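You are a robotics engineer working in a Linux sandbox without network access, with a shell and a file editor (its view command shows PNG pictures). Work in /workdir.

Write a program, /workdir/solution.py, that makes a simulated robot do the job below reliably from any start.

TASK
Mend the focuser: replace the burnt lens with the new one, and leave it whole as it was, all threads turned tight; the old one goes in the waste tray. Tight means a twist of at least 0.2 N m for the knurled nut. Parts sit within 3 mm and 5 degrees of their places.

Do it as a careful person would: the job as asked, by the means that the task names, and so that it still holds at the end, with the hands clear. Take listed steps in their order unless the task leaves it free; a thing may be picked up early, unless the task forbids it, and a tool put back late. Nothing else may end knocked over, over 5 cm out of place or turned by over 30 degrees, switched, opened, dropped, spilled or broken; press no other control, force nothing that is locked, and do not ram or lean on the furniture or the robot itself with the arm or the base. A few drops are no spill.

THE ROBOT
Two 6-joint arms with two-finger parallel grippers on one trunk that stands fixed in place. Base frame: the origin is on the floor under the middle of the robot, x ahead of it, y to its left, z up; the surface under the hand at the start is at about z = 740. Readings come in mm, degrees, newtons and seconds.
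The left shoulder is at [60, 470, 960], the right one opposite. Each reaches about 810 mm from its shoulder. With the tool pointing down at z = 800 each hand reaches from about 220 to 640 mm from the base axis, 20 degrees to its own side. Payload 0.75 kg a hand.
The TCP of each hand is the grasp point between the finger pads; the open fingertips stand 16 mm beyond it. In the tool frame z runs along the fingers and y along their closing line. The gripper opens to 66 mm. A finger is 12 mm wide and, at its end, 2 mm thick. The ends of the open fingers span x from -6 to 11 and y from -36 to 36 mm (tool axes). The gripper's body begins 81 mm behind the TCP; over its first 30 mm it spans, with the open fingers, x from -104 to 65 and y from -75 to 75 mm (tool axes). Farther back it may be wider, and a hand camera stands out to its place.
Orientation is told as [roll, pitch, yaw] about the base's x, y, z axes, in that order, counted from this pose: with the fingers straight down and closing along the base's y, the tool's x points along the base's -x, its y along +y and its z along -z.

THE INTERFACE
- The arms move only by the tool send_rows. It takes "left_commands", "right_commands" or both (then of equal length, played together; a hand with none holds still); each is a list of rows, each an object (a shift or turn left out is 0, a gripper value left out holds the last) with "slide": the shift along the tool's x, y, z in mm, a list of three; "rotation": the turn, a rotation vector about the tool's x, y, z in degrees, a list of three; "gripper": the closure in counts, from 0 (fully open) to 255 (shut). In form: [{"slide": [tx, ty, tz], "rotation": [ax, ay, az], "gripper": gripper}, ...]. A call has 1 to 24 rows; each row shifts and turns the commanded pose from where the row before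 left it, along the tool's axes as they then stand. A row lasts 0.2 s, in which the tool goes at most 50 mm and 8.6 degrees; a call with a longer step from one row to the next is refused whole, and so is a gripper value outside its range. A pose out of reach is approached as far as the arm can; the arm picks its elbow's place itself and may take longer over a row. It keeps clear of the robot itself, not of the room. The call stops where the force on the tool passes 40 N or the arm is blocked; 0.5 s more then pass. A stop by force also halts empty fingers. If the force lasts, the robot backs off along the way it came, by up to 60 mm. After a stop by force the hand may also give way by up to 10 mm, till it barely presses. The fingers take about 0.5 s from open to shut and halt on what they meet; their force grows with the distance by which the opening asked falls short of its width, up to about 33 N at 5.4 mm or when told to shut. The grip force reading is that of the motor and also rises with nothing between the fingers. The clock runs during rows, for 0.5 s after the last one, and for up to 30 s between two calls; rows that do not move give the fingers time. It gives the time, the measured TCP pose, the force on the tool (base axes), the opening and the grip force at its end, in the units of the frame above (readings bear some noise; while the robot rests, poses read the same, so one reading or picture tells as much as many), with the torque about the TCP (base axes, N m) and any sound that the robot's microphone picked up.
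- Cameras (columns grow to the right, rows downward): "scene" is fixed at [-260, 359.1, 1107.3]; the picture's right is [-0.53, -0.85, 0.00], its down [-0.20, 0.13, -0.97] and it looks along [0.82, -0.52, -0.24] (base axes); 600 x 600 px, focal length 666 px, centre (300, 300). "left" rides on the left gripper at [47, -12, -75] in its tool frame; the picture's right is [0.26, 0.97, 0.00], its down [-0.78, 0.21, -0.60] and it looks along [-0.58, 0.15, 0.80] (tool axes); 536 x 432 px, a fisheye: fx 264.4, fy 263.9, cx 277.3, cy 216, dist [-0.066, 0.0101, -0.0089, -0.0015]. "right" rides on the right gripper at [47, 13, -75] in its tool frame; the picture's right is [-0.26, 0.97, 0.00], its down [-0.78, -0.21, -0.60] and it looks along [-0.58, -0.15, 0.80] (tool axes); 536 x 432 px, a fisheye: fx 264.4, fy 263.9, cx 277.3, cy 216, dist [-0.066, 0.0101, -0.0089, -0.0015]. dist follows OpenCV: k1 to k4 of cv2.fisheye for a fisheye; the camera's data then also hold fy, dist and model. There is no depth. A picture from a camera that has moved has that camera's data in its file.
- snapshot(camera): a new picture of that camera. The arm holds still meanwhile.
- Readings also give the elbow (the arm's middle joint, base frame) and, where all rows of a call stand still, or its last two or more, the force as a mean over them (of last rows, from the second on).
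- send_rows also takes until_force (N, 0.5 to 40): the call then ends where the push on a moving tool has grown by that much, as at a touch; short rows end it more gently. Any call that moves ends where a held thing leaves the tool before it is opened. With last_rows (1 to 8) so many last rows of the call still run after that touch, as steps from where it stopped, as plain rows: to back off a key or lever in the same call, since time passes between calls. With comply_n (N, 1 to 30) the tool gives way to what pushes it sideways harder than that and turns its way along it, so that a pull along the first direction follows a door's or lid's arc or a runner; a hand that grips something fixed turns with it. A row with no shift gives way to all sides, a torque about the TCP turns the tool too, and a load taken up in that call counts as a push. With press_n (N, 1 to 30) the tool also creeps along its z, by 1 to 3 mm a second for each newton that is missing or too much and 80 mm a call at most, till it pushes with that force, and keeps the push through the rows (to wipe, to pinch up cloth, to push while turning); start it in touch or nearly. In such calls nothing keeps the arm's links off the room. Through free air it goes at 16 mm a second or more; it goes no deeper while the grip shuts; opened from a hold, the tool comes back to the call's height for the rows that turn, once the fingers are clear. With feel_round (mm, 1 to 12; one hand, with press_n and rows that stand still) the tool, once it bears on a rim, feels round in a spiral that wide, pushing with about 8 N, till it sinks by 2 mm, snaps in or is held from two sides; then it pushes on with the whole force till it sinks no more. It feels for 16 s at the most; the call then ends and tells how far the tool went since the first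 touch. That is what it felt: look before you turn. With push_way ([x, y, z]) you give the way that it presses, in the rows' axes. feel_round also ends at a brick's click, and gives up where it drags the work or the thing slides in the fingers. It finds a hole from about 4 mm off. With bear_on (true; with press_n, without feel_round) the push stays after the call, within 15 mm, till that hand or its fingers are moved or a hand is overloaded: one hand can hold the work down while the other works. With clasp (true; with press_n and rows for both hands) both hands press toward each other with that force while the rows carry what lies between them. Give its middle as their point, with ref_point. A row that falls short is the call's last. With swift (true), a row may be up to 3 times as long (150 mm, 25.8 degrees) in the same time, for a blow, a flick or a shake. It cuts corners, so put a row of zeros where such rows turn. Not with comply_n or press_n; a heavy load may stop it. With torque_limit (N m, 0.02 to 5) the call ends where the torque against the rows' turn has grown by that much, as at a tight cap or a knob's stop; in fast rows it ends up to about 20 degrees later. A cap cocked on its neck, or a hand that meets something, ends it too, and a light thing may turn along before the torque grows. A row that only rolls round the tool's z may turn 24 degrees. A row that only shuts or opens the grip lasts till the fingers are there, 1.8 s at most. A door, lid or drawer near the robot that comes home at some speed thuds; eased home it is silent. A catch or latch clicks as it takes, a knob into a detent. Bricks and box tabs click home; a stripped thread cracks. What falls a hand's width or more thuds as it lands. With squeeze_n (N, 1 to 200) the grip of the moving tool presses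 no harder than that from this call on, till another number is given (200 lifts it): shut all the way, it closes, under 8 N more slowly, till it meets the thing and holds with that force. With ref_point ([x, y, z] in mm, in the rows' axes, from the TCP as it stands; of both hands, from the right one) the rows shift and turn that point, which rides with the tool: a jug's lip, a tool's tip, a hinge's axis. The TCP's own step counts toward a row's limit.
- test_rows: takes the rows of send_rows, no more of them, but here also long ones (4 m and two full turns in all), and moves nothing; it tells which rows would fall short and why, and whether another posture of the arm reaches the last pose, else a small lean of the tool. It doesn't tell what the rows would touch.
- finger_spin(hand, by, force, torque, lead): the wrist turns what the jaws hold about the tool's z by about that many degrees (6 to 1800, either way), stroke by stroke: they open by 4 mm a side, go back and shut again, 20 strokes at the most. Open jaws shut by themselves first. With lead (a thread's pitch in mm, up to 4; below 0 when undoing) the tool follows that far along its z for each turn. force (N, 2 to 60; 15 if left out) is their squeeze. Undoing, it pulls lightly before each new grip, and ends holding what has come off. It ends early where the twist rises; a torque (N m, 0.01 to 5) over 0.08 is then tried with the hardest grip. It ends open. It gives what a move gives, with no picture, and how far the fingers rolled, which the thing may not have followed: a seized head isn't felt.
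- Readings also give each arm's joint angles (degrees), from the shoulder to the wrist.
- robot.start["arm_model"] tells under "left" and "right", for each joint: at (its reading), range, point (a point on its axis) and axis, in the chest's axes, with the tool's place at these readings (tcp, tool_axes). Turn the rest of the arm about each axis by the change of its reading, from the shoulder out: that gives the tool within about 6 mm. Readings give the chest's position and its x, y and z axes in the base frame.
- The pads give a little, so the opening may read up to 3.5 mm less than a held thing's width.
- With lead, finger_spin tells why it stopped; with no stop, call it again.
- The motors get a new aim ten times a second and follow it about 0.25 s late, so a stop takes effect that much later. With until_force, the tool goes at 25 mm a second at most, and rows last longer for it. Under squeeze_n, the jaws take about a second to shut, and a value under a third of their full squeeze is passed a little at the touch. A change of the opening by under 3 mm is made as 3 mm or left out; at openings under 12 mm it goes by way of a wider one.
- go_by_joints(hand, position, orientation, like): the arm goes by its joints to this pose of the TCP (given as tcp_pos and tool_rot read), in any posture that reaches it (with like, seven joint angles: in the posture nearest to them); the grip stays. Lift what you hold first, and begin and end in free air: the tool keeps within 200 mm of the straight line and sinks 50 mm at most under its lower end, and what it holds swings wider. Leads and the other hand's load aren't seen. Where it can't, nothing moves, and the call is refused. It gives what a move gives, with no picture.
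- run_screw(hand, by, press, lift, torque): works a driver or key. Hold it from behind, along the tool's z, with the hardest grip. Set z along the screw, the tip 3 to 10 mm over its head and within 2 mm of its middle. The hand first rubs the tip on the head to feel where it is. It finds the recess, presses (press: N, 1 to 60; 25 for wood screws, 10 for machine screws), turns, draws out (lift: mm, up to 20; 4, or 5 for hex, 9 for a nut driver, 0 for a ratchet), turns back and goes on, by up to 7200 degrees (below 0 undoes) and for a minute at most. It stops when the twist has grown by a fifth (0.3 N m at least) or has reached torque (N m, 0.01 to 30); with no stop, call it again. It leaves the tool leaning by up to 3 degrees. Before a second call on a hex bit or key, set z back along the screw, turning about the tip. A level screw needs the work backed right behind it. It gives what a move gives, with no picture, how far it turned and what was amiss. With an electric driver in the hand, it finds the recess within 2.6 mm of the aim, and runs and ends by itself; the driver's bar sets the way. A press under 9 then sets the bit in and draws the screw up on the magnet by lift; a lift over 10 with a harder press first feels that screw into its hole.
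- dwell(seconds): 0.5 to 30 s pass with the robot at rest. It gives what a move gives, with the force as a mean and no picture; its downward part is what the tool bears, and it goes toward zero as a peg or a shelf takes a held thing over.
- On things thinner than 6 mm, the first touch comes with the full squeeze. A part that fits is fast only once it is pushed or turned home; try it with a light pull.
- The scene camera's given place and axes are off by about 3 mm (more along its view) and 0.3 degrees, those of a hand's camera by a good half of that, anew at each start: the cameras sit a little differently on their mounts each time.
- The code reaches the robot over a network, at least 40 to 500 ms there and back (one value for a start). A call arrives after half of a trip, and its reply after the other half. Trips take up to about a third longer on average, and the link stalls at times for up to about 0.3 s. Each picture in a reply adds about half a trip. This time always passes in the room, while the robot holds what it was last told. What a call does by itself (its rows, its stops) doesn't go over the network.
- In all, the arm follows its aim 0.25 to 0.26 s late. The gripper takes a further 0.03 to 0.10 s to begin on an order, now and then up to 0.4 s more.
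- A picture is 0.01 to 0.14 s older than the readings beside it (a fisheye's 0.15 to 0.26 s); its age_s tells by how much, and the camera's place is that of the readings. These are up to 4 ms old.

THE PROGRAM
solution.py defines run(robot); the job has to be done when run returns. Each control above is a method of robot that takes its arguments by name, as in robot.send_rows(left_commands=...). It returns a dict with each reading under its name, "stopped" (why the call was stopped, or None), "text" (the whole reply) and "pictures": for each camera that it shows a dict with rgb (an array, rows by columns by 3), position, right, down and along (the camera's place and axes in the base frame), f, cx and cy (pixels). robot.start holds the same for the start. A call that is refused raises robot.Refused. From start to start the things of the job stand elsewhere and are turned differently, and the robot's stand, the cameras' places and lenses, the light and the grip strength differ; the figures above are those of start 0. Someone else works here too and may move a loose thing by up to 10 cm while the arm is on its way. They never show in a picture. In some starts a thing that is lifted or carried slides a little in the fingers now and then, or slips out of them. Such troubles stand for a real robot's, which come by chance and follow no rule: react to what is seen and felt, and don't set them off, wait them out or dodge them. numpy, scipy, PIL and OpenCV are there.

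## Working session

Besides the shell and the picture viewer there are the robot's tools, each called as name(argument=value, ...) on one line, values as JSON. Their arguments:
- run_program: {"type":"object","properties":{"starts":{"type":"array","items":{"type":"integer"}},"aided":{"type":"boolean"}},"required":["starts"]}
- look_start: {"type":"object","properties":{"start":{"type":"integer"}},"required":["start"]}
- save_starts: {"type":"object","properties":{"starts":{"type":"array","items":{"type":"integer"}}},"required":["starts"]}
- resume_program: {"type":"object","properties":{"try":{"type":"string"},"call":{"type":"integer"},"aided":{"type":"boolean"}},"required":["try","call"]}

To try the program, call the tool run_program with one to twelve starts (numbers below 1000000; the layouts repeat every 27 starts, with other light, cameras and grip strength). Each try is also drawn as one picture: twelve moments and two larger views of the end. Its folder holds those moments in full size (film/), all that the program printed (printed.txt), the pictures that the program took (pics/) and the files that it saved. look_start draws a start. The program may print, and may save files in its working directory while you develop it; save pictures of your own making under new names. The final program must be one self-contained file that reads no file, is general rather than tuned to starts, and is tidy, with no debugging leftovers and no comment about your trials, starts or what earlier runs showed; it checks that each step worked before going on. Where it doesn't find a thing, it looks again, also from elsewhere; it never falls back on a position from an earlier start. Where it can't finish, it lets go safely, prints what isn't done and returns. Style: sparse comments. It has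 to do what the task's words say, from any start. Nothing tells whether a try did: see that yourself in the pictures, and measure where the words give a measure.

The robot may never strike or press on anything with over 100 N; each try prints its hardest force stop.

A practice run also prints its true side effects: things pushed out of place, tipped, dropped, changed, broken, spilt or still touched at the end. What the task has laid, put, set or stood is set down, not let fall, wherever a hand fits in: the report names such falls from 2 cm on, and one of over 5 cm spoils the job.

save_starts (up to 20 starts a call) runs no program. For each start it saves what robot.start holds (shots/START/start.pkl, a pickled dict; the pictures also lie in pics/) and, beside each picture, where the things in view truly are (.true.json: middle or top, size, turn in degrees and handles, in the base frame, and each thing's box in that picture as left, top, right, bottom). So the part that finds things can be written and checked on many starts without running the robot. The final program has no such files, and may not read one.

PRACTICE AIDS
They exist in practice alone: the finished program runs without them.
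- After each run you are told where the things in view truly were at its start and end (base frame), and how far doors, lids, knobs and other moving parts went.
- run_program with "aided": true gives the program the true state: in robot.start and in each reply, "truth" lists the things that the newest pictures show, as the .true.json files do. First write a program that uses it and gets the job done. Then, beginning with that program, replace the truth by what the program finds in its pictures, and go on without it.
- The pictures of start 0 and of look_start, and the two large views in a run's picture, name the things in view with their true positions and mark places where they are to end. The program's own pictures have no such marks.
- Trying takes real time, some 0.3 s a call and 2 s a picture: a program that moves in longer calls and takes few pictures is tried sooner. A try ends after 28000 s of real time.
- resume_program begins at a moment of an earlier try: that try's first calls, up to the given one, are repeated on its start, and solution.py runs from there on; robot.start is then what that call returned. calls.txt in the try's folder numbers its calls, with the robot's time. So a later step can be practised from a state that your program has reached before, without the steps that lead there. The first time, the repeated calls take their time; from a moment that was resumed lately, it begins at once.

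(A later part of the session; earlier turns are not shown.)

```bash
cd /workdir; cat dev/hand.py dev/dbg.py
```

```text
from models import *
from dbg import *  #dbg
TOP=740.
TIP=15.85
DOWN=np.diag([-1.,1,-1])
JOINTS=[0,1,3,4,5,6]
# How far each joint trails its aim when it turns down or up its range, in degrees.
TRAIL=np.array([[-.12,-1.8,-.3,-.15,-.3,-.25],[.18,.4,.55,.15,.1,.25]])
def from_rpy(rpy): return Rotation.from_euler('xyz',rpy,degrees=True).as_matrix()@DOWN
def heading(v): return np.degrees(np.arctan2(v[1],v[0]))
def yaw_of(R): return heading(R[:,0])
def tool_yaw(T): return heading(T[:,1])-90
def wrap(a,period=360): return (a+period/2)%period-period/2
def angle(R): return np.degrees(np.linalg.norm(logm(R)))
def tool_at(p,yaw): return pose(p,rz(yaw)@DOWN)
def raised(T,z): return pose([0,0,z])@T
def level(T): return pose(T[:3,3],expm(np.cross(T[:3,2],[0,0,1]))@T[:3,:3])
def jaw(w): return dict(gripper=float(np.clip(255*(1-w/66),0,255)))
class Trouble(Exception): pass
class Dropped(Trouble): pass

class Hand:
    def __init__(s,robot,side):
        s.robot,s.side=robot,side
        m=robot.start['arm_model'][side]; chest=np.array(robot.start['chest position'])
        s.at=np.array(m['at'])[JOINTS]; s.pts=np.array(m['point'])[JOINTS]+[0,0,chest[2]]; s.axes=unit(np.array(m['axis'])[JOINTS])
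        s.home=pose(np.array(m['tcp'])+[0,0,chest[2]],ortho(np.array(m['tool_axes']).T))
        s.limits=np.array(m['range'],float)[JOINTS].T+[[4,4,18,4,4,4],[-4,-1.5,-10,-4,-4,-4]]
        s.shoulder=s.pts[1]; s.spin=np.sign(s.axes[5]@s.home[:3,2])
        s.dp,s.dR=np.zeros(3),np.eye(3); s.trail=TRAIL.copy(); s.mount=mount(side)
        s.read(robot.start); s.command=s.raw; s.lag=np.zeros(6); s.holds=None
    def fk(s,q,jac=False):
        T=np.eye(4);P,A=[],[]
        for pt,ax,R in zip(s.pts,s.axes,expm(s.axes*np.radians(q-s.at)[:,None])):
            P.append(app(T,pt));A.append(T[:3,:3]@ax);T=T@pose(pt-R@pt,R)
        T=T@s.home
        if not jac: return T
        return T,np.radians(np.vstack([np.cross(A,T[:3,3]-np.array(P)).T,np.array(A).T]))
    def ik(s,T,q):
        q=np.array(q,float)
        for _ in range(40):
            F,J=s.fk(q,True)
            dq=np.linalg.lstsq(J,np.r_[T[:3,3]-F[:3,3],logm(T[:3,:3]@F[:3,:3].T)],rcond=None)[0]
            q+=dq*min(1,15/max(np.abs(dq).max(),1e-9))
            if np.abs(dq).max()<1e-3: return q
    def posture(s,T,spare=0):
        """The joint angles for a pose, or None where it is out of reach."""
        T=s.untrue(T); wrist=app(T,[0,0,-200])-s.shoulder
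        if np.linalg.norm(wrist)>610: return None
        q=np.array([0,35,60,0,85,0.]); q[0]=wrap(heading(wrist)-heading(s.fk(q)[:3,3]-s.shoulder))*np.sign(s.axes[0,2])
        D=s.fk(q)[:3,:3].T@T[:3,:3]; q[5]=s.spin*np.degrees(np.arctan2(D[1,0]-D[0,1],D[0,0]+D[1,1]))
        q=s.ik(T,q); m=spare*np.array([1,.3,1,1,1,1])
        if q is not None and (q>s.limits[0]+m).all() and (q<s.limits[1]-m).all() and q[4]>20: return q
    def read(s,d):
        s.raw=pose(d[s.side+'_tcp_pos'],from_rpy(d[s.side+'_tool_rot']))
        q=np.array(d[s.side+'_joint angles'])[JOINTS]; fine=s.ik(s.raw,q)
        s.q=fine if fine is not None and np.abs(fine-q).max()<3 else q
        s.width=d[s.side+'_width']; s.force=np.array(d[s.side+'_wrist_force']); s.torque=np.array(d[s.side+'_wrist_torque'])
        return d
    def true(s,T): return pose(T[:3,3]+s.dp,s.dR@T[:3,:3])
    def untrue(s,T): return pose(T[:3,3]-s.dp,s.dR.T@T[:3,:3])
    @property
    def pose(s): return s.true(s.raw)
    def send(s,rows,**kw):
        d=s.read(s.robot.send_rows(**{s.side+'_commands':rows},**kw))
        log_rows(s,d,rows,kw)  #dbg
        for row in rows: s.command=s.command@pose(row.get('slide',[0,0,0]),expm(np.radians(row.get('rotation',[0,0,0]))))
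        if d['stopped']: s.command=s.raw
        aim=s.ik(s.command,s.q)
        if aim is not None: s.lag=aim-s.q
        if s.holds and s.width<8: raise Dropped('the %s slipped out of the fingers'%s.holds)
        return d
    def play(s,aims,still=1,**kw):
        """Sends joint aims as rows."""
        prev=s.command; rows=[]
        for a in aims:
            T=s.fk(a); D=inv(prev)@T; prev=T
            k=int(max(1,np.ceil(np.linalg.norm(D[:3,3])/45),np.ceil(angle(D[:3,:3])/8)))
            rv=logm(D[:3,:3])/k
            for i in range(k): rows.append(dict(slide=(expm(rv*i).T@D[:3,3]/k).tolist(),rotation=np.degrees(rv).tolist()))
        rows+=[{}]*still
        for i in range(0,len(rows),24):
            d=s.send(rows[i:i+24],**kw)
            if d['stopped']: break
        return d
    def learn(s,way):
        """Notes how far the joints trailed in a free move; way is -1, 0 or 1 for each."""
        lo,hi=s.trail; off=np.where(way>0,s.lag-hi,np.where(way<0,s.lag-lo,0))*.6
        off=np.clip(off,s.lag-hi,s.lag-lo); new=s.trail+off
        other=int(off[1]<0 if way[1]==0 else way[1]<0)
        new[other,1]=s.trail[other,1]
        new[other,1]=new[1-other,1]+(2*other-1)*np.clip(new[1,1]-new[0,1],1.2,2.8)
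        s.trail=new
    def ease(s,lag,dq,soft=.15):
        lo,hi=s.trail
        return np.clip(lag+dq*(hi-lo)/soft,lo,hi)
    def path(s,T,step=25,turn=0):
        A=s.raw; B=s.untrue(T); rv=logm(rz(-turn)@B[:3,:3]@A[:3,:3].T)
        n=int(max(1,np.ceil(np.linalg.norm(B[:3,3]-A[:3,3])/step),np.ceil(max(np.degrees(np.linalg.norm(rv)),abs(turn))/7)))
        qs=[s.q]
        for u in np.arange(1,n+1)/n:
            q=s.ik(pose(A[:3,3]+(B[:3,3]-A[:3,3])*u,rz(turn*u)@expm(rv*u)@A[:3,:3]),qs[-1])
            if q is None or (q<np.minimum(s.limits[0],qs[-1])).any() or (q>np.maximum(s.limits[1],qs[-1])).any(): return None
            qs.append(q)
        return qs
    def move(s,T,step=25,free=True,**kw):
        t=wrap(yaw_of(T[:3,:3]@s.pose[:3,:3].T))
        qs=s.path(T,step,t) or s.path(T,step,t-360*np.sign(t))
        if qs is None: raise Trouble('a place is out of reach')
        lag=s.lag; aims=[]
        for a,b in zip(qs,qs[1:]):
            lag=s.ease(lag,b-a); aims.append(b+lag)
        d=s.play(aims,**kw); last=qs[-1]-qs[max(0,len(qs)-3)]
        if free and not d['stopped']: s.learn(np.sign(last)*(np.abs(last)>.4))
        return d
    def error(s,T):
        return T[:3,3]-s.pose[:3,3],np.degrees(logm(T[:3,:3]@s.pose[:3,:3].T))
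    def settle(s,T,side=.5,up=2,turn=.6,tries=6):
        """Creeps up to a pose, sparing the heavy joints a reversal where it can."""
        for i in range(tries+1):
            dp,dr=s.error(T)
            if np.hypot(*dp[:2])<side and abs(dp[2])<up and np.abs(dr).max()<turn: return True
            if i==tries: return False
            W=np.r_[1/side,1/side,1/up,np.full(3,np.degrees(1)/turn)]
            e=np.r_[dp,s.dR.T@np.radians(dr)]*W; J=s.fk(s.q,True)[1]*W[:,None]
            cost=np.array([2,2,2,1,1,1.])
            dq=np.linalg.solve(J.T@J+np.diag(cost**2),J.T@e)
            for j in (1,2):
                if dq[j]*(s.lag-s.trail.mean(0))[j]<0 and abs(dq[j])<.15: cost[j]=100
            dq=np.linalg.solve(J.T@J+np.diag(cost**2),J.T@e)
            if s.play([s.q+dq+s.lag+(s.ease(s.lag,dq,.1)-s.lag)*.8])['stopped']: return False
            s.learn(np.zeros(6))
    def lower(s,T,step=3.,short=2.5,steer=.5):
        """Feels down the vertical through T. Tells whether it met something above T."""
        def joints(z,q):
            q=s.ik(s.untrue(raised(T,z)),q)
            if q is None: raise Trouble('a place is out of reach')
            return q
        z=s.pose[2,3]-T[2,3]; q=joints(z,s.q); lag=s.lag; trim=np.zeros(6); idle=2.
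        while z>.01:
            z=max(z-step,0); goal=joints(z,q); lag=s.ease(lag,goal-q,.1); q=goal; before=s.pose[2,3]
            d=s.play([q+lag+trim]); dp,dr=s.error(raised(T,z)); J=s.fk(q,True)[1]
            note('    lower',round(z,1),dp,dr,s.force)  #dbg
            if d['stopped'] or -dp[2]>short+np.clip(idle+2.5-s.force[2],0,2)*3: return True
            if before-s.pose[2,3]>.7*step: idle=min(s.force[2],idle+1)
            if dp[2]>0: z-=dp[2]; trim+=np.linalg.solve(J,[0,0,dp[2],0,0,0]); q=joints(z,q)
            trim+=steer*np.linalg.solve(J,np.r_[dp[:2],0,np.radians(dr)])
        return False
    def haul(s,T,step=10.,lead=45.,near=4.):
        """Drags what the hand holds over the table to T. Tells whether it got there."""
        carrot=pose(np.r_[s.pose[:2,3],T[2,3]],s.pose[:3,:3]); q=s.q; lag=np.clip(s.lag,*s.trail)
        for _ in range(60):
            left=(T[:3,3]-s.pose[:3,3])*[1,1,0]; far=np.linalg.norm(left)
            if far<near: return True
            if np.linalg.norm(carrot[:2,3]-s.pose[:2,3])>lead: break
            share=min(1,step/far)
            carrot=pose(carrot[:3,3]+left*share,expm(logm(T[:3,:3]@carrot[:3,:3].T)*share)@carrot[:3,:3])
            goal=s.ik(s.untrue(carrot),q)
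            if goal is None or (goal<s.limits[0]-2).any() or (goal>s.limits[1]+2).any(): break
            lag=s.ease(lag,goal-q); q=goal
            if s.play([q+lag],still=0)['stopped']: break
        return False
    def relax(s):
        """Takes the push off without lifting."""
        mid,half=s.trail.mean(0),(s.trail[1]-s.trail[0])/4
        s.play([s.q+np.clip(s.lag,mid-half,mid+half)],still=0)
    def roll_angle(s): return s.q[5]*s.spin
    def roll(s,to,first=(),last=(),rate=23.5,**kw):
        deg=to-s.roll_angle(); n=int(max(1,np.ceil(abs(deg)/rate)))
        return s.send(list(first)+[dict(rotation=[0,0,deg/n])]*n+list(last),**kw)
    def grip(s,width,**kw):
        if width: s.holds=None
        s.send([jaw(width)],**kw); return s.width
    def look(s,tag=''):
        pic=s.robot.snapshot(camera=s.side)['pictures'][s.side]; v=View(pic)
        v.hand,v.raw=s,s.raw; v.T=s.pose@s.mount; v.blind=[(fingers(s.width),inv(s.mount))]
        log_look(s,v,pic,tag)  #dbg
        return v
import pickle,numpy as np,os,time
np.set_printoptions(precision=2,suppress=True,linewidth=200)
LOG=[]; LAST={}
def extra(d):
    return [l for l in d['text'].split('\n') if not l.startswith(('left_','right_','chest','clock','stops so')) and 'allow' not in l]
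def log_rows(h,d,rows,kw):
    LOG.append(('rows',h.side,{k:v for k,v in d.items() if k!='pictures'},kw,rows)); LAST['d']=d
    if extra(d): note('   !',[e[:110] for e in extra(d)])
def log_look(h,v,pic,tag):
    v.n=len([l for l in LOG if l[0]=='look']); v.tag=tag
    LOG.append(('look',h.side,tag,pic,dict(raw=h.raw,dp=h.dp,dR=h.dR,mount=h.mount,width=h.width,n=v.n,truth=LAST.get('d',{}).get('truth'))))
def log_fit(v,name,W,score,e):
    LOG.append(('fit',getattr(v,'n',-1),name,W,score,e))
def ncalls(): return LAST.get('base',0)+len([l for l in LOG if l[0] in('rows','look','call')])
def truth(name): return [(t['centre'],t['yaw'],t['tilt']) for t in LAST.get('d',{}).get('truth',[]) if name in t['name'] and 'centre' in t]
def save(job,name):
    hs=[job.right,job.left]; r=job.robot; job.robot=None
    for h in hs: h.robot=None
    pickle.dump((job,ncalls()),open('ck_'+name+'.pkl','wb')); print('SAVED',name,'call',ncalls(),'clock',LAST.get('d',{}).get('clock'))
    job.robot=r
    for h in hs: h.robot=r
def load(run,name,robot):
    job,LAST['base']=pickle.load(open('/workdir/runs/%s/ck_%s.pkl'%(run,name),'rb'))
    job.robot=job.right.robot=job.left.robot=robot
    return job
def dump(): pickle.dump(LOG,open('log.pkl','wb'))
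VERBOSE=True
NOTES=open('notes.txt','w') if os.path.basename(os.getcwd())!='workdir' else None
def note(*a,quiet=False):
    a=('%d/%d'%(ncalls(),len([l for l in LOG if l[0]=='look'])),)+a
    if NOTES: print(*a,file=NOTES,flush=True)
    else: print(*a)
```

```bash
cd /workdir; cat dev/job.py
```

```text
from hand import *
from itertools import product
from scipy.optimize import least_squares

def locate(v,solids,W,sig,span=0,others=(),top=1,hidden=(),name=''):
    """Fits a thing in a view, beginning at the pose W. Gives its pose and the share of its edges found."""
    C=inv(v.T); T0=C@W; others=[(S,C@P) for S,P in others]; blind=v.blind+[(S,C@P) for S,P in hidden]
    starts=shift_search(v,solids,T0,others,blind,span,top) if span else [T0]
    if span: starts=[pose(T[:3,3],T0[:3,:3]) if sig[3]<.03 else T for T in starts]
    T,score,e=max((fit(v,solids,T,others,blind,(T0,sig),(10,6,4,3,2.5) if span>15 else (6,4,3,2.5)) for T in starts),key=lambda r:r[1])
    log_fit(v,name,v.T@T,score,e); W1=v.T@T; note('    see',name,round(score,2),W1[:3,3],round(yaw_of(W1),1),'tilt',np.degrees(W1[:2,2]),'moved',W1[:3,3]-W[:3,3])  #dbg
    return v.T@T,score

def pinch(p,yaw=0,lean=0,tip=0,pad=3):
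    """The tool with its fingertips at p, leaning about its closing line and tipped across it."""
    return pose(p,rz(yaw)@DOWN@expm([np.radians(tip),0,0])@expm([0,-np.radians(lean),0]))@pose([-pad,0,-TIP])
def plate_grasps(lean=0): return [pinch([3*np.tan(np.radians(lean))*c,0,3+abs(lean)/20],90-90*c,lean) for c in (1,-1)]
def gap(A,B): return np.linalg.norm(A[:2,3]-B[:2,3])
def on_table(W): return pose([W[0,3],W[1,3],TOP],rz(yaw_of(W)))

class Job:
    def __init__(s,robot):
        s.robot=robot; s.right,s.left=Hand(robot,'right'),Hand(robot,'left')
        s.stack=['blue','green','burnt','red','white']; s.nuts={-1:0,1:0}; s.loose={}; s.views=[]
        s.stand=s.tray=None; s.wedged=False
    def stand_solids(s): return stand_model(s.stack,s.nuts)
    def blocks(s,*skip):
        out=[b for name,W in s.loose.items() if name not in skip for b in part_blocks(name,W)]
        if 'stand' not in skip: out+=stack_blocks(s.stand)+[block(s.stand,85,60,0,15)]
        if 'tray' not in skip: out.append(block(s.tray,95,60,0,30))
        return out
    def fits(s,h,G,width,skip=(),room=8,spare=4,rise=70):
        """The joint angles for a grasp that the hand can reach from above without touching anything."""
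        if clearance(app(G,hull_points(h.side,width)),s.blocks(*skip))>room and h.posture(raised(G,rise),spare) is not None:
            return h.posture(G,spare)
    def choose(s,h,W,grasps,width,skip=(),**kw):
        found=[(abs(q[5]),i) for i,g in enumerate(grasps) for q in [s.fits(h,W@g,width,skip,**kw)] if q is not None]
        return grasps[min(found)[1]] if found else None
    def travel(s,h,T,high=TOP+165):
        here=h.pose
        if gap(T,here)>25 or angle(T[:3,:3]@here[:3,:3].T)>25:
            if here[2,3]<high-5: h.move(s.within(h,raised(here,high-here[2,3])),still=0)
            if T[2,3]<high-5: h.move(s.within(h,raised(T,high-T[2,3])),step=40,still=0)
        h.move(T,still=2)
    def within(s,h,T,most=592):
        """Draws a pose toward the shoulder until the arm reaches it."""
        d=app(T,[0,0,-200])-h.shoulder; r=np.hypot(*d[:2]); limit=np.sqrt(most**2-d[2]**2)
        return pose(np.r_[d[:2]/r*min(0,limit-r),0])@T
    def ahead(s,h,W): return heading(W[:3,3]-h.shoulder)

    def check_mount(s,h,v):
        M,share=fit_mount(v,h.side,h.width,h.mount)
        if share>.3: h.mount=M
        v.T=h.pose@h.mount; v.blind=[(fingers(h.width),inv(h.mount))]
    def calibrate(s):
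        """Views of the stand from several sides tell how the right hand truly lies against its readings."""
        h=s.right; S=s.stand_solids(); seen=[]; ahead=s.ahead(h,s.stand); h.grip(66)
        for turn,back,z in ((0,20,260),(-115,40,185),(0,60,175),(115,40,185)):
            p=s.stand[:3,3]-back*rz(ahead)[:,0]; p[2]=TOP+z
            s.travel(h,s.within(h,tool_at(p,ahead+turn)@pose([-30,0,0]))); v=h.look(); s.views.append(v)
            if not seen: s.check_mount(h,v)
            W,score=locate(v,S,s.stand,[30,30,30,.2,.2,.2],40,name='stand')
            if score>.4: seen.append((h.raw,inv(v.T)@W)); s.stand=W
        if len(seen)<3: return False
        def model(x):
            pivot=pose([0,0,TIP]); M=pivot@pose(R=expm([x[3],x[4],0]))@inv(pivot)@h.mount
            return [pose(raw[:3,3]+[0,0,x[5]],expm(x[:3])@raw[:3,:3])@M@T for raw,T in seen],M,pose(x[6:9],expm([x[9],x[10],0])@rz(x[11]))
        def residual(x,firm):
            Ws,M,W=model(x); D=[pose([0,0,-60])@inv(W)@V@pose([0,0,60]) for V in Ws]
            return np.concatenate([np.r_[d[:3,3]/.7,logm(d[:3,:3])/.003] for d in D]+[x[3:5]/.005,x[:3]/.05,x[5:6]/3,firm*np.r_[x[8]-TOP,x[9:11]*300]])
        for firm in (0,10):
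            r=least_squares(residual,np.r_[np.zeros(6),s.stand[:3,3],0,0,yaw_of(s.stand)],x_scale=[.01]*5+[1]*4+[.01,.01,1],args=(firm,)); x=r.x
            if np.hypot(*x[9:11])>.025: break
        note('calibrated',np.degrees(x[:5]),x[5:9],np.degrees(x[9:11]),round(x[11],1),round(r.cost,1))  #dbg
        if r.cost>200: return False
        h.dR,h.dp=expm(x[:3]),np.array([0,0,x[5]]); _,h.mount,s.stand=model(x)
        return True
    def align(s,h,solids,W,others=()):
        """Corrects a hand's readings by one view of a thing whose pose is known."""
        v=h.look(); s.check_mount(h,v)
        seen,score=locate(v,solids,W,[30,30,20,.06,.06,.06],40,others,3,name='align')
        if score<.5 or angle(seen[:3,:3].T@W[:3,:3])>10: return False
        P=W@inv(seen)@h.pose; h.dR=P[:3,:3]@h.raw[:3,:3].T; h.dp=P[:3,3]-h.raw[:3,3]
        note('aligned',round(score,2),h.dp,np.degrees(logm(h.dR)))  #dbg
        return True
    def see_stand(s,v,span=12,sig=(4,4,.7,.004,.004,.05),hidden=()):
        W,score=locate(v,s.stand_solids(),s.stand if s.wedged else level(s.stand),sig,span,hidden=hidden,name='stand')
        if score>.35: s.stand=W
        return score>.35
    def visit_stand(s,h,T):
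        """Goes to a pose over the stand, given in the stand's axes, and finds the stand anew from there."""
        for _ in range(3):
            s.travel(h,s.within(h,s.stand@T)); v=h.look()
            if s.see_stand(v,20,(10,10,1.5,.006,.006,.1)): return
            s.find_stand()
        raise Trouble('the stand is lost from sight')
    def find_stand(s): raise Trouble('the stand is lost from sight')
    def find_part(s,h,name): raise Trouble('the %s is lost from sight'%name)
    def see_part(s,h,name,span):
        W=s.loose[name]; v=h.look(); turn=1e-4 if 'nut' in name else span/100
        W,score=locate(v,part_model(name),level(W),[span,span,2.5,.01,.01,turn],span,top=2,hidden=[(s.stand_solids(),s.stand)],name=name)
        if score>.45: s.loose[name]=level(W)
        return score>.45
    def in_hand(s,h,v,held):
        W,score=locate(v,part_model(h.holds),h.pose@held,[4,2,3,.03,.1,.03] if 'nut' not in h.holds else [3,1,2,.02,.05,1e-4],12,top=2,name='held')
        return inv(h.pose)@W if score>.4 else held

    def spot(s,name,wanted=lambda W:True):
        """A free place on the table for a part, near the stand and within easy reach of the right hand."""
        h=s.right; nut='nut' in name; blocks=s.blocks(name)
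        half=(38,38) if nut else (72,56)
        body=ring(np.array(list(product(np.linspace(-1,1,9),np.linspace(-1,1,7))))*half,0)
        places=[(x,y) for x in range(240,600,15) for y in range(-480,120,15) if 300<np.hypot(x-h.shoulder[0],y-h.shoulder[1])<545]
        places.sort(key=lambda p:np.hypot(*(p-s.stand[:2,3]))+.3*max(0,np.hypot(*(p-h.shoulder[:2]))-480))
        for (x,y),turn in product(places,(0,) if nut else (0,-45,45,90)):
            W=pose([x,y,TOP]); W[:3,:3]=rz(s.ahead(h,W)+turn); G=W@plate_grasps()[0]
            if clearance(app(W,body),blocks)>6 and s.is_clear(W,G,nut) and s.fits(h,G,66,(name,),20,8) is not None and wanted(W): return W
        raise Trouble('there is no room on the table for the '+name)
    def is_clear(s,W,G,nut): return W[0,3]>285 and W[1,3]>-400
    def pick(s,h,name,grasps):
        """Takes a part from the table. Gives its pose in the hand."""
        nut='nut' in name; opening=44 if nut else 66
        for _ in range(5):
            W=s.loose[name]
            if nut: W=s.loose[name]=pose(W[:3,3],rz(s.ahead(h,W)))
            g=s.choose(h,W,grasps,opening,(name,),room=4,spare=0)
            if g is None: return None
            h.grip(opening); s.travel(h,raised(W@g,65))
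            if not s.see_part(h,name,30): s.find_part(h,name); continue
            if gap(W,s.loose[name])>20: continue
            h.move(raised(s.loose[name]@g,22),step=12,still=2)
            if not s.see_part(h,name,10): s.find_part(h,name); continue
            G=s.loose[name]@g; h.move(raised(G,9),step=6); h.settle(raised(G,8),.7 if nut else 1.2,3,1)
            h.lower(G,step=4)
            if h.error(G)[0][2]>-5 and abs(h.grip(0)-(23.5 if nut else 47.5))<3.5:
                note('picked',name,h.error(G)[0],h.width)  #dbg
                held=inv(h.pose)@s.loose.pop(name); h.holds=name
                h.move(raised(h.pose,30),step=10,still=2)
                return s.in_hand(h,h.look(),held)
            note('missed',name,h.error(G)[0],h.width)  #dbg
            if h.width>8: h.grip(opening)
            h.move(raised(h.pose,40))
        raise Trouble('the %s could not be picked up'%name)
    def put(s,h,held,W):
        name=h.holds; s.travel(h,raised(W@inv(held),40)); held=s.in_hand(h,h.look(),held)
        G=W@inv(held); h.move(raised(G,12),step=10); h.lower(raised(G,-12))
        note('put',name,h.error(G)[0],h.force)  #dbg
        s.loose[name]=on_table(h.pose@held); h.relax(); h.grip(h.width+12); h.move(raised(h.pose,45),step=12)

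    def nut_pose(s,x,rise): return s.stand@pose([46*x,0,100+rise])
    def over_nut(s,h,x,roll):
        yaw=s.ahead(h,s.nut_pose(x,0))-roll
        return pinch([46*x,0,145],yaw-yaw_of(s.stand),pad=0)
    def take_nut(s,h,x):
        """Sees how high the nut stands and shuts the fingers on it, with the wrist's axis through it."""
        v=h.look()
        if not s.see_stand(v): raise Trouble('the stand is lost from sight')
        N,score=locate(v,nut_model(hole=s.nuts[x]>2),s.nut_pose(x,s.nuts[x]),[.4,.4,1.5,1e-4,1e-4,1e-4],name='nut')
        s.nuts[x]=float(np.clip((inv(s.stand)@N)[2,3]-100,0,9))
        G=pinch(app(N,[0,0,max(5,8.5-s.nuts[x])]),tool_yaw(h.pose),pad=0); h.settle(G,.45,1.5,.7)
        e=h.error(G)[0]; h.grip(0)
        note('  take',e,h.width,'rise',round(s.nuts[x],1),round(score,2),[t[0][2] for t in truth('nut')],quiet=True)  #dbg
        return abs(h.width-23.2)<2.5
    def regrip(s,h,x,roll):
        for _ in range(3):
            h.grip(34); h.roll(roll,last=[{},{}],torque_limit=.15)
            if s.take_nut(h,x): return
        raise Trouble('a nut could not be gripped')
    def undo_nut(s,x):
        if x not in s.nuts: return
        h=s.right; name='nut %d'%x; spot=s.spot(name); h.grip(36); s.visit_stand(h,s.over_nut(h,x,160))
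        h.move(pinch(app(s.nut_pose(x,0),[0,0,12]),tool_yaw(h.pose),pad=0),step=10); turned=0
        for stroke in range(16):
            s.regrip(h,x,160); seen=s.nuts[x]; start=h.roll_angle()
            h.roll(-160); turned+=start-h.roll_angle(); s.nuts[x]=min(7.6,seen+1.1)
            if turned<2400 or seen<5.5: continue
            P=h.pose; held=inv(P)@s.nut_pose(x,7.5); h.move(raised(P,14),step=4,free=False)
            note('nut lift',stroke,h.pose[:3,3]-P[:3,3],h.force,h.width)  #dbg
            if h.pose[2,3]-P[2,3]>7 and h.width>20:
                del s.nuts[x]; h.holds=name; h.move(raised(P,35))
                return s.put(h,held,pose(spot[:3,3],rz(yaw_of(spot)-wrap(tool_yaw(P)-yaw_of(s.stand)))))
            h.grip(34); h.move(P,step=4)
        raise Trouble('a nut does not come off')
    def slip_on(s,h,held,seat,depth):
        """Brings the held part's holes over the posts and lowers it till the posts are depth deep in them."""
        solids=part_model(h.holds); seat=seat.copy(); seat[2,3]=POST
        s.travel(h,raised(s.stand@seat@inv(held),25))
        held=s.in_hand(h,h.look(),held); h.move(raised(s.stand@seat@inv(held),8),step=6,still=2)
        for dx,dy in [(0,0)]*3+[(1.2*np.cos(a),1.2*np.sin(a)) for a in np.arange(9)*2.4]:
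            v=h.look(); held=s.in_hand(h,v,held)
            s.see_stand(v,0,(1,1,.5,.002,.002,.008),[(solids,h.pose@held)])
            G=pose([dx,dy,0])@s.stand@seat@inv(held); h.settle(raised(G,4),.4,2,.5); e=h.error(G)
            h.lower(raised(G,-depth-2),2.5,2.,.3); sunk=h.error(G)[0][2]
            note('slip on',h.holds,*e,'sunk',round(sunk,1),h.error(G)[0][:2],h.force,held[:3,3])  #dbg
            if sunk>depth-2.5: return held
            h.move(raised(G,7),step=4,still=2)
        raise Trouble('the %s does not go onto the posts'%h.holds)
    def do_nut(s,x):
        h=s.right; name='nut %d'%x
        if x not in s.nuts:
            h.grip(36); over=s.over_nut(h,x,-160); s.visit_stand(h,over)
            held=s.pick(h,name,[pinch([0,0,5],yaw,pad=0) for yaw in (0,60,-60,120,-120)])
            if held is None: raise Trouble('a nut lies out of reach')
            held=s.slip_on(h,held,pose([46*x,0,0],rz(yaw_of(over@held))),6)
            s.nuts[x]=7.5; h.holds=None; h.roll(160); s.nuts[x]=7.
        for stroke in range(16):
            s.regrip(h,x,-160); seen=s.nuts[x]; start=h.roll_angle()
            d=h.roll(160,rate=23.5 if seen>2 else 12,torque_limit=.2); turned=h.roll_angle()-start
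            s.nuts[x]=max(0,seen-turned/288); note('  turned',round(turned),h.torque,quiet=not d['stopped'])  #dbg
            if d['stopped'] and s.nuts[x]<1.5 and s.tighten(h): break
        else: raise Trouble('a nut does not turn tight')
        h.grip(36); h.move(raised(h.pose,40)); s.nuts[x]=0
    def tighten(s,h):
        twist=[]
        for _ in range(5):
            if h.roll_angle()>165: break
            h.send([dict(rotation=[0,0,3]),{},{}]); twist.append(h.torque[2])
            if twist[-1]>.33: break
        note('tighten',np.array(twist),round(h.roll_angle()))  #dbg
        return bool(twist) and max(twist)>.27

    def take_off(s,kind,wanted=lambda W:True):
        if kind not in s.stack: return
        h=s.right; spot=s.spot(kind,wanted); seat=pose([0,0,SEAT[kind]])
        g=s.choose(h,s.stand@seat,plate_grasps(),66,('stand',),spare=0)
        if g is None: raise Trouble('the stand is out of reach')
        for _ in range(3):
            h.grip(66); s.visit_stand(h,pose([0,0,135])@g)
            h.move(raised(s.stand@seat@g,8),step=12,still=2); s.see_stand(h.look())
            G=s.stand@seat@g; h.settle(G,.5,1.5,.6)
            if abs(h.grip(0)-47.5)<3: break
        else: raise Trouble('the %s plate could not be gripped'%kind)
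        P=h.pose; held=inv(P)@s.stand@seat; s.stack.remove(kind); h.holds=kind
        for z in np.arange(14,POST-SEAT[kind]+22,14):
            h.move(raised(P,z),step=5,still=0)
            note('  lift',h.pose[:3,3]-P[:3,3],h.force,quiet=True)  #dbg
        if h.pose[2,3]-P[2,3]<POST-SEAT[kind]+3: raise Trouble('the %s plate sticks on the posts'%kind)
        s.put(h,held,spot@plate_grasps()[0]@inv(g))
    def put_on(s,kind):
        if kind in s.stack: return
        h=s.right; seat=pose([0,0,SEAT[kind]]); g=s.choose(h,s.stand@seat,plate_grasps(),66,('stand',),spare=0)
        if g is None: raise Trouble('the stand is out of reach')
        h.grip(66); s.visit_stand(h,pose([0,0,150])@g); s.visit_stand(h,pose([0,0,120])@g)
        held=s.pick(h,kind,plate_grasps())
        if held is None: raise Trouble('the %s lies out of reach'%kind)
        seat=seat@pose(R=rz(180*round(yaw_of(g@held)/180)))
        held=s.slip_on(h,held,seat,9)
        G=s.stand@seat@inv(held); G[:2,3]=h.pose[:2,3]; h.lower(raised(G,-8),4,3,.15); short=-h.error(G)[0][2]
        note('seated',kind,h.error(G),h.force)  #dbg
        h.relax(); h.grip(62); s.stack.append(kind); h.move(pose([0,0,135-SEAT[kind]])@G,step=12)
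```

```bash
cd /workdir; cat tmp/common.py solution.py; cat tools/n.sh tools/lay.py tools/fits.py; ls runs | tail -50; ls shots/0 shots/0/pics; python3 tools/lay.py
```

```text
from job import *
def tr(name): return [t for t in LAST['d']['truth'] if t['name']==name and 'centre' in t]
def rel():
    S,L=tr('service stand'),tr('lens')
    if not S or not L: return 'S',S and S[0]['centre'],'L',L and L[0]['centre']
    S,L=S[0],L[0]; W=pose(S['centre'],rz(S['yaw']))
    return 'S',[int(c) for c in S['centre']],int(S['yaw']),S['tilt'],'L',app(inv(W),L['centre'])[:2].round(),[int(c) for c in L['foot_top_z']],int(wrap(L['yaw']-S['yaw'],180)),L['tilt']
def begin(robot):
    j=Job(robot); h=j.right
    T={t['name']:t for t in robot.start['truth'] if 'centre' in t}
    P=lambda n:pose(T[n]['centre'][:2]+[740],rz(T[n]['yaw']))
    j.stand=P('service stand'); j.tray=P('waste tray'); c=np.array(T['service stand']['centre'])
    j.left.move(tool_at([300,350,1030],0))
    j.calibrate()
    off=(app(j.stand,[0,0,57])-c)*[1,1,0]
    L=(tr('lens') or [T['lens']])[0]; u=rz(L['yaw'])[:,0]; u=u*np.sign(u@(np.array(L['centre'])-c))
    W=pose(np.array(L['centre'])+off-[0,0,8],expm(np.cross([0,0,1],unit((c-L['centre'])*[1,1,0]))*np.radians(L['tilt']))@rz(heading(u)))
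    print('begin',*rel())
    return j,h,W
def poke(j,h,p,width=0,room=6):
    best=None
    for yaw,lean,tip in product(range(0,360,15),(0,-10,10,-20,20,-30,30),(0,-10,10,-20,20)):
        G=pinch(p,yaw,lean,tip); cost=abs(lean)+abs(tip)*1.2
        if best and cost>=best[0]: continue
        if clearance(app(G,hull_points(h.side,width)),stack_blocks(j.stand))<room: continue
        q=h.posture(G); 
        if q is None or h.posture(raised(G,40)) is None: continue
        cost+=abs(q[5])*.05
        if not best or cost<best[0]: best=cost,G,(yaw,lean,tip)
    return best
def hold_stand(j,h,x=0):
    seat=pose([x,0,SEAT['white']]); gs=[g for lean in (0,15,-15,30,-30) for g in plate_grasps(lean)]
    for k in range(0,len(gs),2):
        g=j.choose(h,j.stand@seat,gs[k:k+2],66,('stand',),spare=0,rise=50)
        if g is not None: break
    h.grip(66); j.visit_stand(h,pose([0,0,135])@g)
    h.move(raised(j.stand@seat@g,8),step=12,still=2); j.see_stand(h.look())
    h.settle(j.stand@seat@g,.8,1.5,.8); print('held',k,h.grip(0),*rel())
def apart(a,A,wa,b,B,wb):
    P,Q=app(A,np.vstack([hull_points(a.side,wa),ARM])),app(B,np.vstack([hull_points(b.side,wb),ARM]))
    return np.linalg.norm(P[:,None]-Q,axis=2).min()
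ARM=np.array([(x,y,z) for x in (-35,35) for y in (-35,35) for z in (-110,-150,-190)],float)
def left_hold(j):
    h=j.left; opts=[]
    for lean,tip,c in product(range(-50,51,10),range(-20,21,10),(1,-1)):
        G=j.stand@pinch([4*np.sign(lean)*c,0,SEAT['white']+3+abs(lean)/20],90-90*c,lean,tip)
        q=h.posture(G)
        if q is None or h.posture(raised(G,40)@pose([0,0,-30])) is None: continue
        opts.append((abs(lean)+abs(tip)*2.5+abs(q[5])*.1,(lean,tip,c),G))
    if not opts: print('no left hold'); return False
    _,o,G=min(opts,key=lambda o:o[0]); print('left',o)
    A=raised(G,40)@pose([0,0,-30]); h.move(j.within(h,raised(A,60))); h.move(A,still=2); j.align(h,j.stand_solids(),j.stand)
    h.move(raised(G,22)@pose([0,0,-8]),step=10,still=2); j.align(h,j.stand_solids(),j.stand); h.move(G,step=8); h.settle(G,1,2,1); print('left',h.grip(0),*rel())
    return True
def stylus(p,way,lean,tip=0):
    """The shut fingers with their lower corner at p, leaning toward the heading way."""
    return pose(p,rz(way+180)@DOWN@expm([np.radians(tip),0,0])@expm([0,-np.radians(lean),0]))@pose([-7.75,0,-TIP])
def hook(j,h,W,lean=27):
    S=plate_model('lens'); hid=[([prism(box(87,62),0,18,DARK,DARK)],j.stand)]
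    way0=heading(app(W,[46,0,0])-j.stand[:3,3])
    for dw in (0,15,-15,30,-30,45,-45,60,-60):
        way=way0+dw; at=lambda W:stylus(app(W,[46,0,13.6]),way,lean)@pose([-.3,0,0])
        G=at(W)
        if h.posture(G) is not None and h.posture(raised(G,45)) is not None and h.posture(pose(rz(way)[:,0]*50)@G) is not None: break
    else: print('no hook'); return
    print('way',round(way0),dw,G[:3,0],G[:3,2],'room',clearance(app(G,hull_points('right',0)),stack_blocks(j.stand)),apart(h,G,0,j.left,j.left.pose,48))
    h.grip(30); j.travel(h,raised(G,45)); W,sc=locate(h.look(),S,W,[8,8,3,.1,.1,.1],15,name='lens',hidden=hid)
    h.move(raised(at(W),16),step=8,still=2); W,sc=locate(h.look(),S,W,[4,4,3,.1,.1,.1],8,name='lens',hidden=hid); h.grip(0)
    G=at(W); h.settle(raised(G,8),.6,3,1); h.look()
    m=h.lower(raised(G,-14),2.5,2.); print('met',m,round(sc,2),h.error(G)[0],h.force,*rel()); h.look()
    return way
def boss_grip(j,h,W):
    S=plate_model('lens'); hid=[([prism(box(87,62),0,18,DARK,DARK)],j.stand)]
    def grasp(W,t,a,b):
        return pose(app(W,[46,0,12]),rz(yaw_of(W)+90+t)@DOWN@expm(np.radians([a,0,0]))@expm(np.radians([0,b,0])))@pose([-3,0,-TIP])
    def cost(o):
        G=grasp(W,*o); room=clearance(app(G,hull_points('right',32)),stack_blocks(j.stand))
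        out=G[:3,1]*np.sign(G[:3,1]@W[:3,0])
        c=abs(wrap(o[0],180))*.3+abs(o[1])*.8+abs(o[2])*.5+max(0,12-room)*3+(50 if out[2]>-.1 else 0)
        if c>80: return 1e3,room
        q=h.posture(G); ok=q is not None and h.posture(raised(G,45)) is not None
        return c+(abs(q[5])*.02 if ok else 1e3),room
    o=min(product([a+b for a in (0,180) for b in (-40,-20,0,20,40)],(-16,-8,8,16),(-30,-20,-10,0,10,20,30)),key=cost); print('grasp',o,cost(o))
    G=grasp(W,*o); h.grip(32); j.travel(h,raised(G,45)); W,sc=locate(h.look(),S,W,[8,8,3,.1,.1,.1],15,name='lens',hidden=hid)
    h.move(raised(grasp(W,*o),14),step=8,still=2); W,sc=locate(h.look(),S,W,[4,4,3,.1,.1,.1],8,name='lens',hidden=hid)
    G=grasp(W,*o); h.settle(raised(G,10),side=1,up=4,turn=1)
    m=h.lower(raised(G,-14),2,1.8); h.relax(); print('met',m,h.error(G)[0],'grip',h.grip(0),*rel())
    return W
def shift(j,h,W,goal):
    hold_stand(j,h); held=inv(h.pose)@j.stand; L=inv(j.stand)@W
    T=goal@inv(on_table(j.stand))@h.pose; ok=h.haul(T); print('haul',ok,h.error(T),h.force,*rel())
    h.relax(); h.relax(); j.stand=h.pose@held; h.grip(66); h.move(raised(h.pose,50),step=10,still=2)
    v=h.look(); print(j.see_stand(v,20,(10,10,2,.02,.02,.1)),j.stand[:3,3],yaw_of(j.stand),*rel())
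    return j.stand@L
def track(j,off):
    S,L=tr('service stand')[0],tr('lens')[0]; c=np.array(S['centre'])
    j.stand=pose(np.r_[c[:2]+off[:2],740+c[2]-797],rz(S['yaw'])); u=rz(L['yaw'])[:,0]; u=u*np.sign(u@(np.array(L['centre'])-c))
    return pose(np.array(L['centre'])+off-[0,0,8],rz(heading(u))),L['foot_top_z'][1]
def short():
    r=rel(); return 'S z%d t%d L %s top%d y%d t%d'%(r[1][2]-797,r[3],r[5].astype(int),r[6][1]-740,r[7],r[8])

def boss_grip2(j,h,W,leans=(12,18)):
    S=plate_model('lens'); hid=[([prism(box(87,62),0,18,DARK,DARK)],j.stand)]
    def grasp(W,t,a,b):
        return pose(app(W,[37.4,0,12]),rz(yaw_of(W)+90)@expm([0,0,np.radians(t)])@DOWN@expm(np.radians([a*np.sign(np.cos(np.radians(t)))*-1,0,0]))@expm(np.radians([0,b,0])))@pose([-3,-13*np.sign(np.cos(np.radians(t))),-TIP])
    def cost(o):
        G=grasp(W,*o); room=clearance(app(G,hull_points('right',32)),stack_blocks(j.stand))
        c=abs(wrap(o[0],180))*.3+abs(o[1])*.3+abs(o[2])*.5+max(0,20-room)*3
        q=h.posture(G); ok=q is not None and h.posture(raised(G,60)) is not None
        return c+(abs(q[5])*.02 if ok else 1e3),room
    o=min(product([a+b for a in (0,180) for b in (-40,-20,0,20,40)],leans,(-30,-20,-10,0,10,20,30)),key=cost)
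    G=grasp(W,*o); print('grasp',o,np.round(cost(o)),app(inv(W),app(G,[[3,16,TIP],[3,-16,TIP]])).round().tolist())
    h.grip(32); j.travel(h,raised(G,45)); W,sc=locate(h.look(),S,W,[8,8,3,.1,.1,.1],15,name='lens',hidden=hid)
    h.move(raised(grasp(W,*o),16),step=8,still=2); W,sc=locate(h.look(),S,W,[4,4,3,.1,.1,.1],8,name='lens',hidden=hid)
    G=grasp(W,*o); h.settle(raised(G,10),side=1,up=4,turn=1)
    m=h.lower(G,2,1.8); print('met',m,round(sc,2),'boss z %.1f'%(app(W,[46,0,16])[2]-740),h.error(G)[0],'grip',h.grip(0),short())
    return W
import sys;sys.path[:0]=['/workdir/dev','/workdir/tmp']
from common import *
def run(robot):
  try:
    j,h,W=begin(robot); j.wedged=True
    W=boss_grip2(j,h,W); P=h.pose; u=unit(W[:3,0]*[1,1,0]); pivot=app(W,[-40,0,0]); lag=np.clip(h.lag,*h.trail); lag[1]=h.trail[0,1]
    for a in (3,6,9,12,16,20,24,28,32):
        if h.width<8: break
        R=expm(np.cross(u,[0,0,1])*np.radians(a)); p=pivot+R@(P[:3,3]-pivot)
        T=pose(p+u*a*.3,expm(np.cross(u,[0,0,1])*np.radians(a*.5))@P[:3,:3])
        d=h.play([h.ik(h.untrue(T),h.q)+lag],still=1)
        print(a,(h.pose[:3,3]-P[:3,3]).round(),h.force.round(),h.width,short())
        if d['stopped']: break
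    h.look(); robot.snapshot(camera='scene'); h.relax(); h.grip(32); h.move(raised(h.pose,50),still=2); h.look()
    print('after',short())
  finally: dump()
#!/bin/bash
# usage: n.sh run [indent]  notes up to an indent level
for d in /workdir/runs/$1*; do echo "== $d"; grep -vE "^[0-9/]+ {${2:-3},}[a-z]" $d/notes.txt | cut -c1-${3:-190}; done
import sys;sys.path.insert(0,'/workdir/dev')
from hand import *
import json
def things(s):
    T={}
    for c in ('scene','left','right'):
        for t in json.load(open(f'/workdir/shots/{s}/pics/000_{c}.true.json'))['things']:
            if 'centre' in t: T.setdefault(t['name'],t)
    return T
if __name__=='__main__':
  for s in range(27):
    T=things(s); S=T['service stand']; W=pose(S['centre'],rz(S['yaw'])); L=T.get('lens'); Y=T['waste tray']
    r=lambda c,y:round(np.hypot(c[0]-60,c[1]-y))
    print(s,'stand',S['centre'],S['yaw'],S['tilt'],r(S['centre'],-470),'| lens',L and (L['centre'],L['yaw'],L['tilt'],L['foot_top_z'],r(L['centre'],-470),'rel',app(inv(W),L['centre'])[:2].round(),wrap(L['yaw']-S['yaw'],180)),'| tray',Y['centre'][:2],Y['yaw'],r(Y['centre'],-470),r(Y['centre'],470))
import sys;sys.path.insert(0,'/workdir/dev')
from hand import *
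# usage: fits.py run cols scale n n n...   (a-b ranges allowed)
L=pickle.load(open('runs/%s/log.pkl'%sys.argv[1],'rb')); cols=int(sys.argv[2]); sc=float(sys.argv[3])
ns=[]; crop=None; raw=False
for a in sys.argv[4:]:
    if a=='raw': raw=True
    elif ',' in a: crop=[int(x) for x in a.split(',')]
    else: ns+=list(range(int(a.split('-')[0]),int(a.split('-')[-1])+1))
looks={l[4]['n']:l for l in L if l[0]=='look'}; ims=[]
for n in ns:
    if n not in looks: continue
    fs=[l for l in L if l[0]=='fit' and l[1]==n]
    im=draw(View(looks[n][3]),[] if raw else [f[5] for f in fs],sc,crop).copy()
    cv2.putText(im,'%d %s '%(n,looks[n][2])+' '.join('%s %.2f'%(f[2],f[4]) for f in fs[:4]),(4,14),0,.5,(0,0,255),1); ims.append(im)
while len(ims)%cols: ims.append(ims[0]*0)
cv2.imwrite('tmp/a.png',np.vstack([np.hstack(ims[i:i+cols]) for i in range(0,len(ims),cols)]))
015_start0
015_start1
015_start15
015_start21
015_start25
015_start9
016_start0
016_start1
016_start15
016_start17
016_start21
017_start0
018_start0
018_start15
018_start17
018_start21
019_start16
019_start25
019_start5
020_start16
020_start25
021_start23
021_start4
022_start0
022_start17
022_start21
022_start25
022_start5
022_start9
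023_start0
023_start17
023_start21
023_start25
024_start16
024_start25
024_start5
025_start0
025_start21
026_start0
026_start21
027_start0
027_start16
027_start21
027_start25
027_start5
028_start0
028_start15
028_start21
028_start25
028_start5
shots/0:
pics
start.pkl

shots/0/pics:
000_left.json
000_left.png
000_left.true.json
000_right.json
000_right.png
000_right.true.json
000_scene.json
000_scene.png
000_scene.true.json
0 stand [530.0, -252.0, 805.0] -89.0 5 518 | lens ([492.0, -330.0, 752.0], -43.0, 10, [740.0, 764.0], 454, 'rel', array([ 77., -39.]), 46.0) | tray [397.0, 6.0] 107.0 583 573
1 stand [525.0, -254.0, 807.0] -55.0 8 513 | lens ([585.0, -302.0, 748.0], -68.0, 0, [740.0, 756.0], 551, 'rel', array([74., 22.]), -13.0) | tray [410.0, -64.0] -178.0 536 638
2 stand [457.0, -66.0, 797.0] -54.0 0 566 | lens ([644.0, -437.0, 748.0], -85.0, 0, [740.0, 756.0], 585, 'rel', array([410., -67.]), -31.0) | tray [560.0, 180.0] -90.0 820 578
3 stand [493.0, -136.0, 804.0] -16.0 8 547 | lens ([515.0, -236.0, 748.0], -59.0, 0, [740.0, 756.0], 512, 'rel', array([ 49., -90.]), -43.0) | tray [572.0, 118.0] -39.0 780 621
4 stand [468.0, -157.0, 797.0] -120.0 0 514 | lens ([438.0, -326.0, 748.0], -88.0, 0, [740.0, 756.0], 404, 'rel', array([161.,  59.]), 32.0) | tray [510.0, 180.0] -90.0 791 535
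5 stand [545.0, -122.0, 801.0] -77.0 3 597 | lens ([519.0, -185.0, 756.0], -114.0, 8, [739.0, 772.0], 540, 'rel', array([ 56., -40.]), -37.0) | tray [560.0, 330.0] -90.0 943 519
6 stand [529.0, -147.0, 797.0] -133.0 0 569 | lens ([514.0, -348.0, 748.0], -88.0, 0, [740.0, 756.0], 470, 'rel', array([157., 126.]), 45.0) | tray [510.0, 180.0] -90.0 791 535
7 stand [484.0, -212.0, 797.0] -39.0 0 496 | lens ([623.0, -283.0, 748.0], -72.0, 0, [740.0, 756.0], 593, 'rel', array([153.,  32.]), -33.0) | tray [510.0, 180.0] -90.0 791 535
8 stand [465.0, 53.0, 797.0] -66.0 0 661 | lens ([649.0, -141.0, 748.0], -68.0, 0, [740.0, 756.0], 675, 'rel', array([252.,  89.]), -2.0) | tray [510.0, 280.0] -90.0 875 488
9 stand [465.0, -44.0, 797.0] -138.0 0 588 | lens ([383.0, -102.0, 751.0], -96.0, 5, [739.0, 763.0], 490, 'rel', array([100., -12.]), 42.0) | tray [501.0, 202.0] -20.0 804 516
10 stand [486.0, -269.0, 797.0] -153.0 0 471 | lens ([376.0, -443.0, 748.0], 44.0, 0, [740.0, 756.0], 317, 'rel', array([177., 105.]), 17.0) | tray [510.0, 130.0] -90.0 750 564
11 stand [496.0, -114.0, 797.0] -27.0 0 563 | lens ([686.0, -358.0, 748.0], -69.0, 0, [740.0, 756.0], 636, 'rel', array([ 280., -131.]), -42.0) | tray [560.0, 180.0] -90.0 820 578
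12 stand [377.0, -162.0, 797.0] -27.0 0 442 | lens ([597.0, -252.0, 748.0], -70.0, 0, [740.0, 756.0], 580, 'rel', array([237.,  20.]), -43.0) | tray [564.0, 84.0] 154.0 749 635
13 stand [505.0, -114.0, 797.0] -111.0 0 570 | lens ([391.0, -155.0, 748.0], -79.0, 0, [740.0, 756.0], 457, 'rel', array([ 79., -92.]), 32.0) | tray [455.0, 162.0] -80.0 745 501
14 stand [490.0, -66.0, 797.0] -96.0 0 590 | lens ([536.0, -308.0, 748.0], -106.0, 0, [740.0, 756.0], 503, 'rel', array([236.,  71.]), -10.0) | tray [610.0, 230.0] -90.0 890 600
15 stand [496.0, -287.0, 797.0] -86.0 0 473 | lens ([566.0, -350.0, 751.0], -75.0, 6, [739.0, 764.0], 520, 'rel', array([68., 65.]), 11.0) | tray [569.0, 13.0] -95.0 702 684
16 stand [427.0, -105.0, 797.0] -12.0 0 518 | lens ([522.0, -95.0, 749.0], -58.0, 3, [739.0, 759.0], 595, 'rel', array([91., 30.]), -46.0) | tray [521.0, 115.0] 125.0 745 582
17 stand [517.0, -183.0, 797.0] -23.0 0 540 | lens ([607.0, -190.0, 750.0], -68.0, 5, [739.0, 761.0], 614, 'rel', array([86., 29.]), -45.0) | tray [510.0, 180.0] -90.0 791 535
18 stand [413.0, 18.0, 797.0] -45.0 0 602 | lens ([606.0, -375.0, 748.0], -87.0, 0, [740.0, 756.0], 554, 'rel', array([ 414., -141.]), -42.0) | tray [510.0, 280.0] -90.0 875 488
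19 stand [461.0, -69.0, 797.0] -69.0 0 567 | lens ([673.0, -340.0, 748.0], -69.0, 0, [740.0, 756.0], 627, 'rel', array([329., 101.]), 0.0) | tray [510.0, 180.0] -90.0 791 535
20 stand [403.0, -197.0, 797.0] -30.0 0 438 | lens ([606.0, -332.0, 748.0], -74.0, 0, [740.0, 756.0], 563, 'rel', array([243., -15.]), -44.0) | tray [510.0, 180.0] -90.0 791 535
21 stand [535.0, -231.0, 800.0] -74.0 3 532 | lens ([495.0, -298.0, 754.0], -104.0, 6, [740.0, 769.0], 468, 'rel', array([ 53., -57.]), -30.0) | tray [505.0, -17.0] 167.0 635 660
22 stand [450.0, -100.0, 797.0] -90.0 0 538 | lens ([512.0, -298.0, 748.0], -62.0, 0, [740.0, 756.0], 484, 'rel', array([198.,  62.]), 28.0) | tray [510.0, 280.0] -90.0 875 488
23 stand [463.0, -232.0, 797.0] -74.0 0 468 | lens ([584.0, -411.0, 748.0], -86.0, 0, [740.0, 756.0], 527, 'rel', array([205.,  67.]), -12.0) | tray [510.0, 180.0] -90.0 791 535
24 stand [350.0, 11.0, 797.0] -41.0 0 562 | lens ([624.0, -334.0, 748.0], -70.0, 0, [740.0, 756.0], 580, 'rel', array([433., -81.]), -29.0) | tray [510.0, 230.0] -90.0 832 510
25 stand [408.0, -119.0, 799.0] -63.0 3 494 | lens ([470.0, -163.0, 753.0], -74.0, 6, [739.0, 767.0], 512, 'rel', array([67., 35.]), -11.0) | tray [458.0, 160.0] -59.0 745 504
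26 stand [373.0, -84.0, 797.0] -15.0 0 497 | lens ([499.0, -144.0, 748.0], -56.0, 0, [740.0, 756.0], 547, 'rel', array([137., -25.]), -41.0) | tray [492.0, 181.0] 40.0 781 520
```

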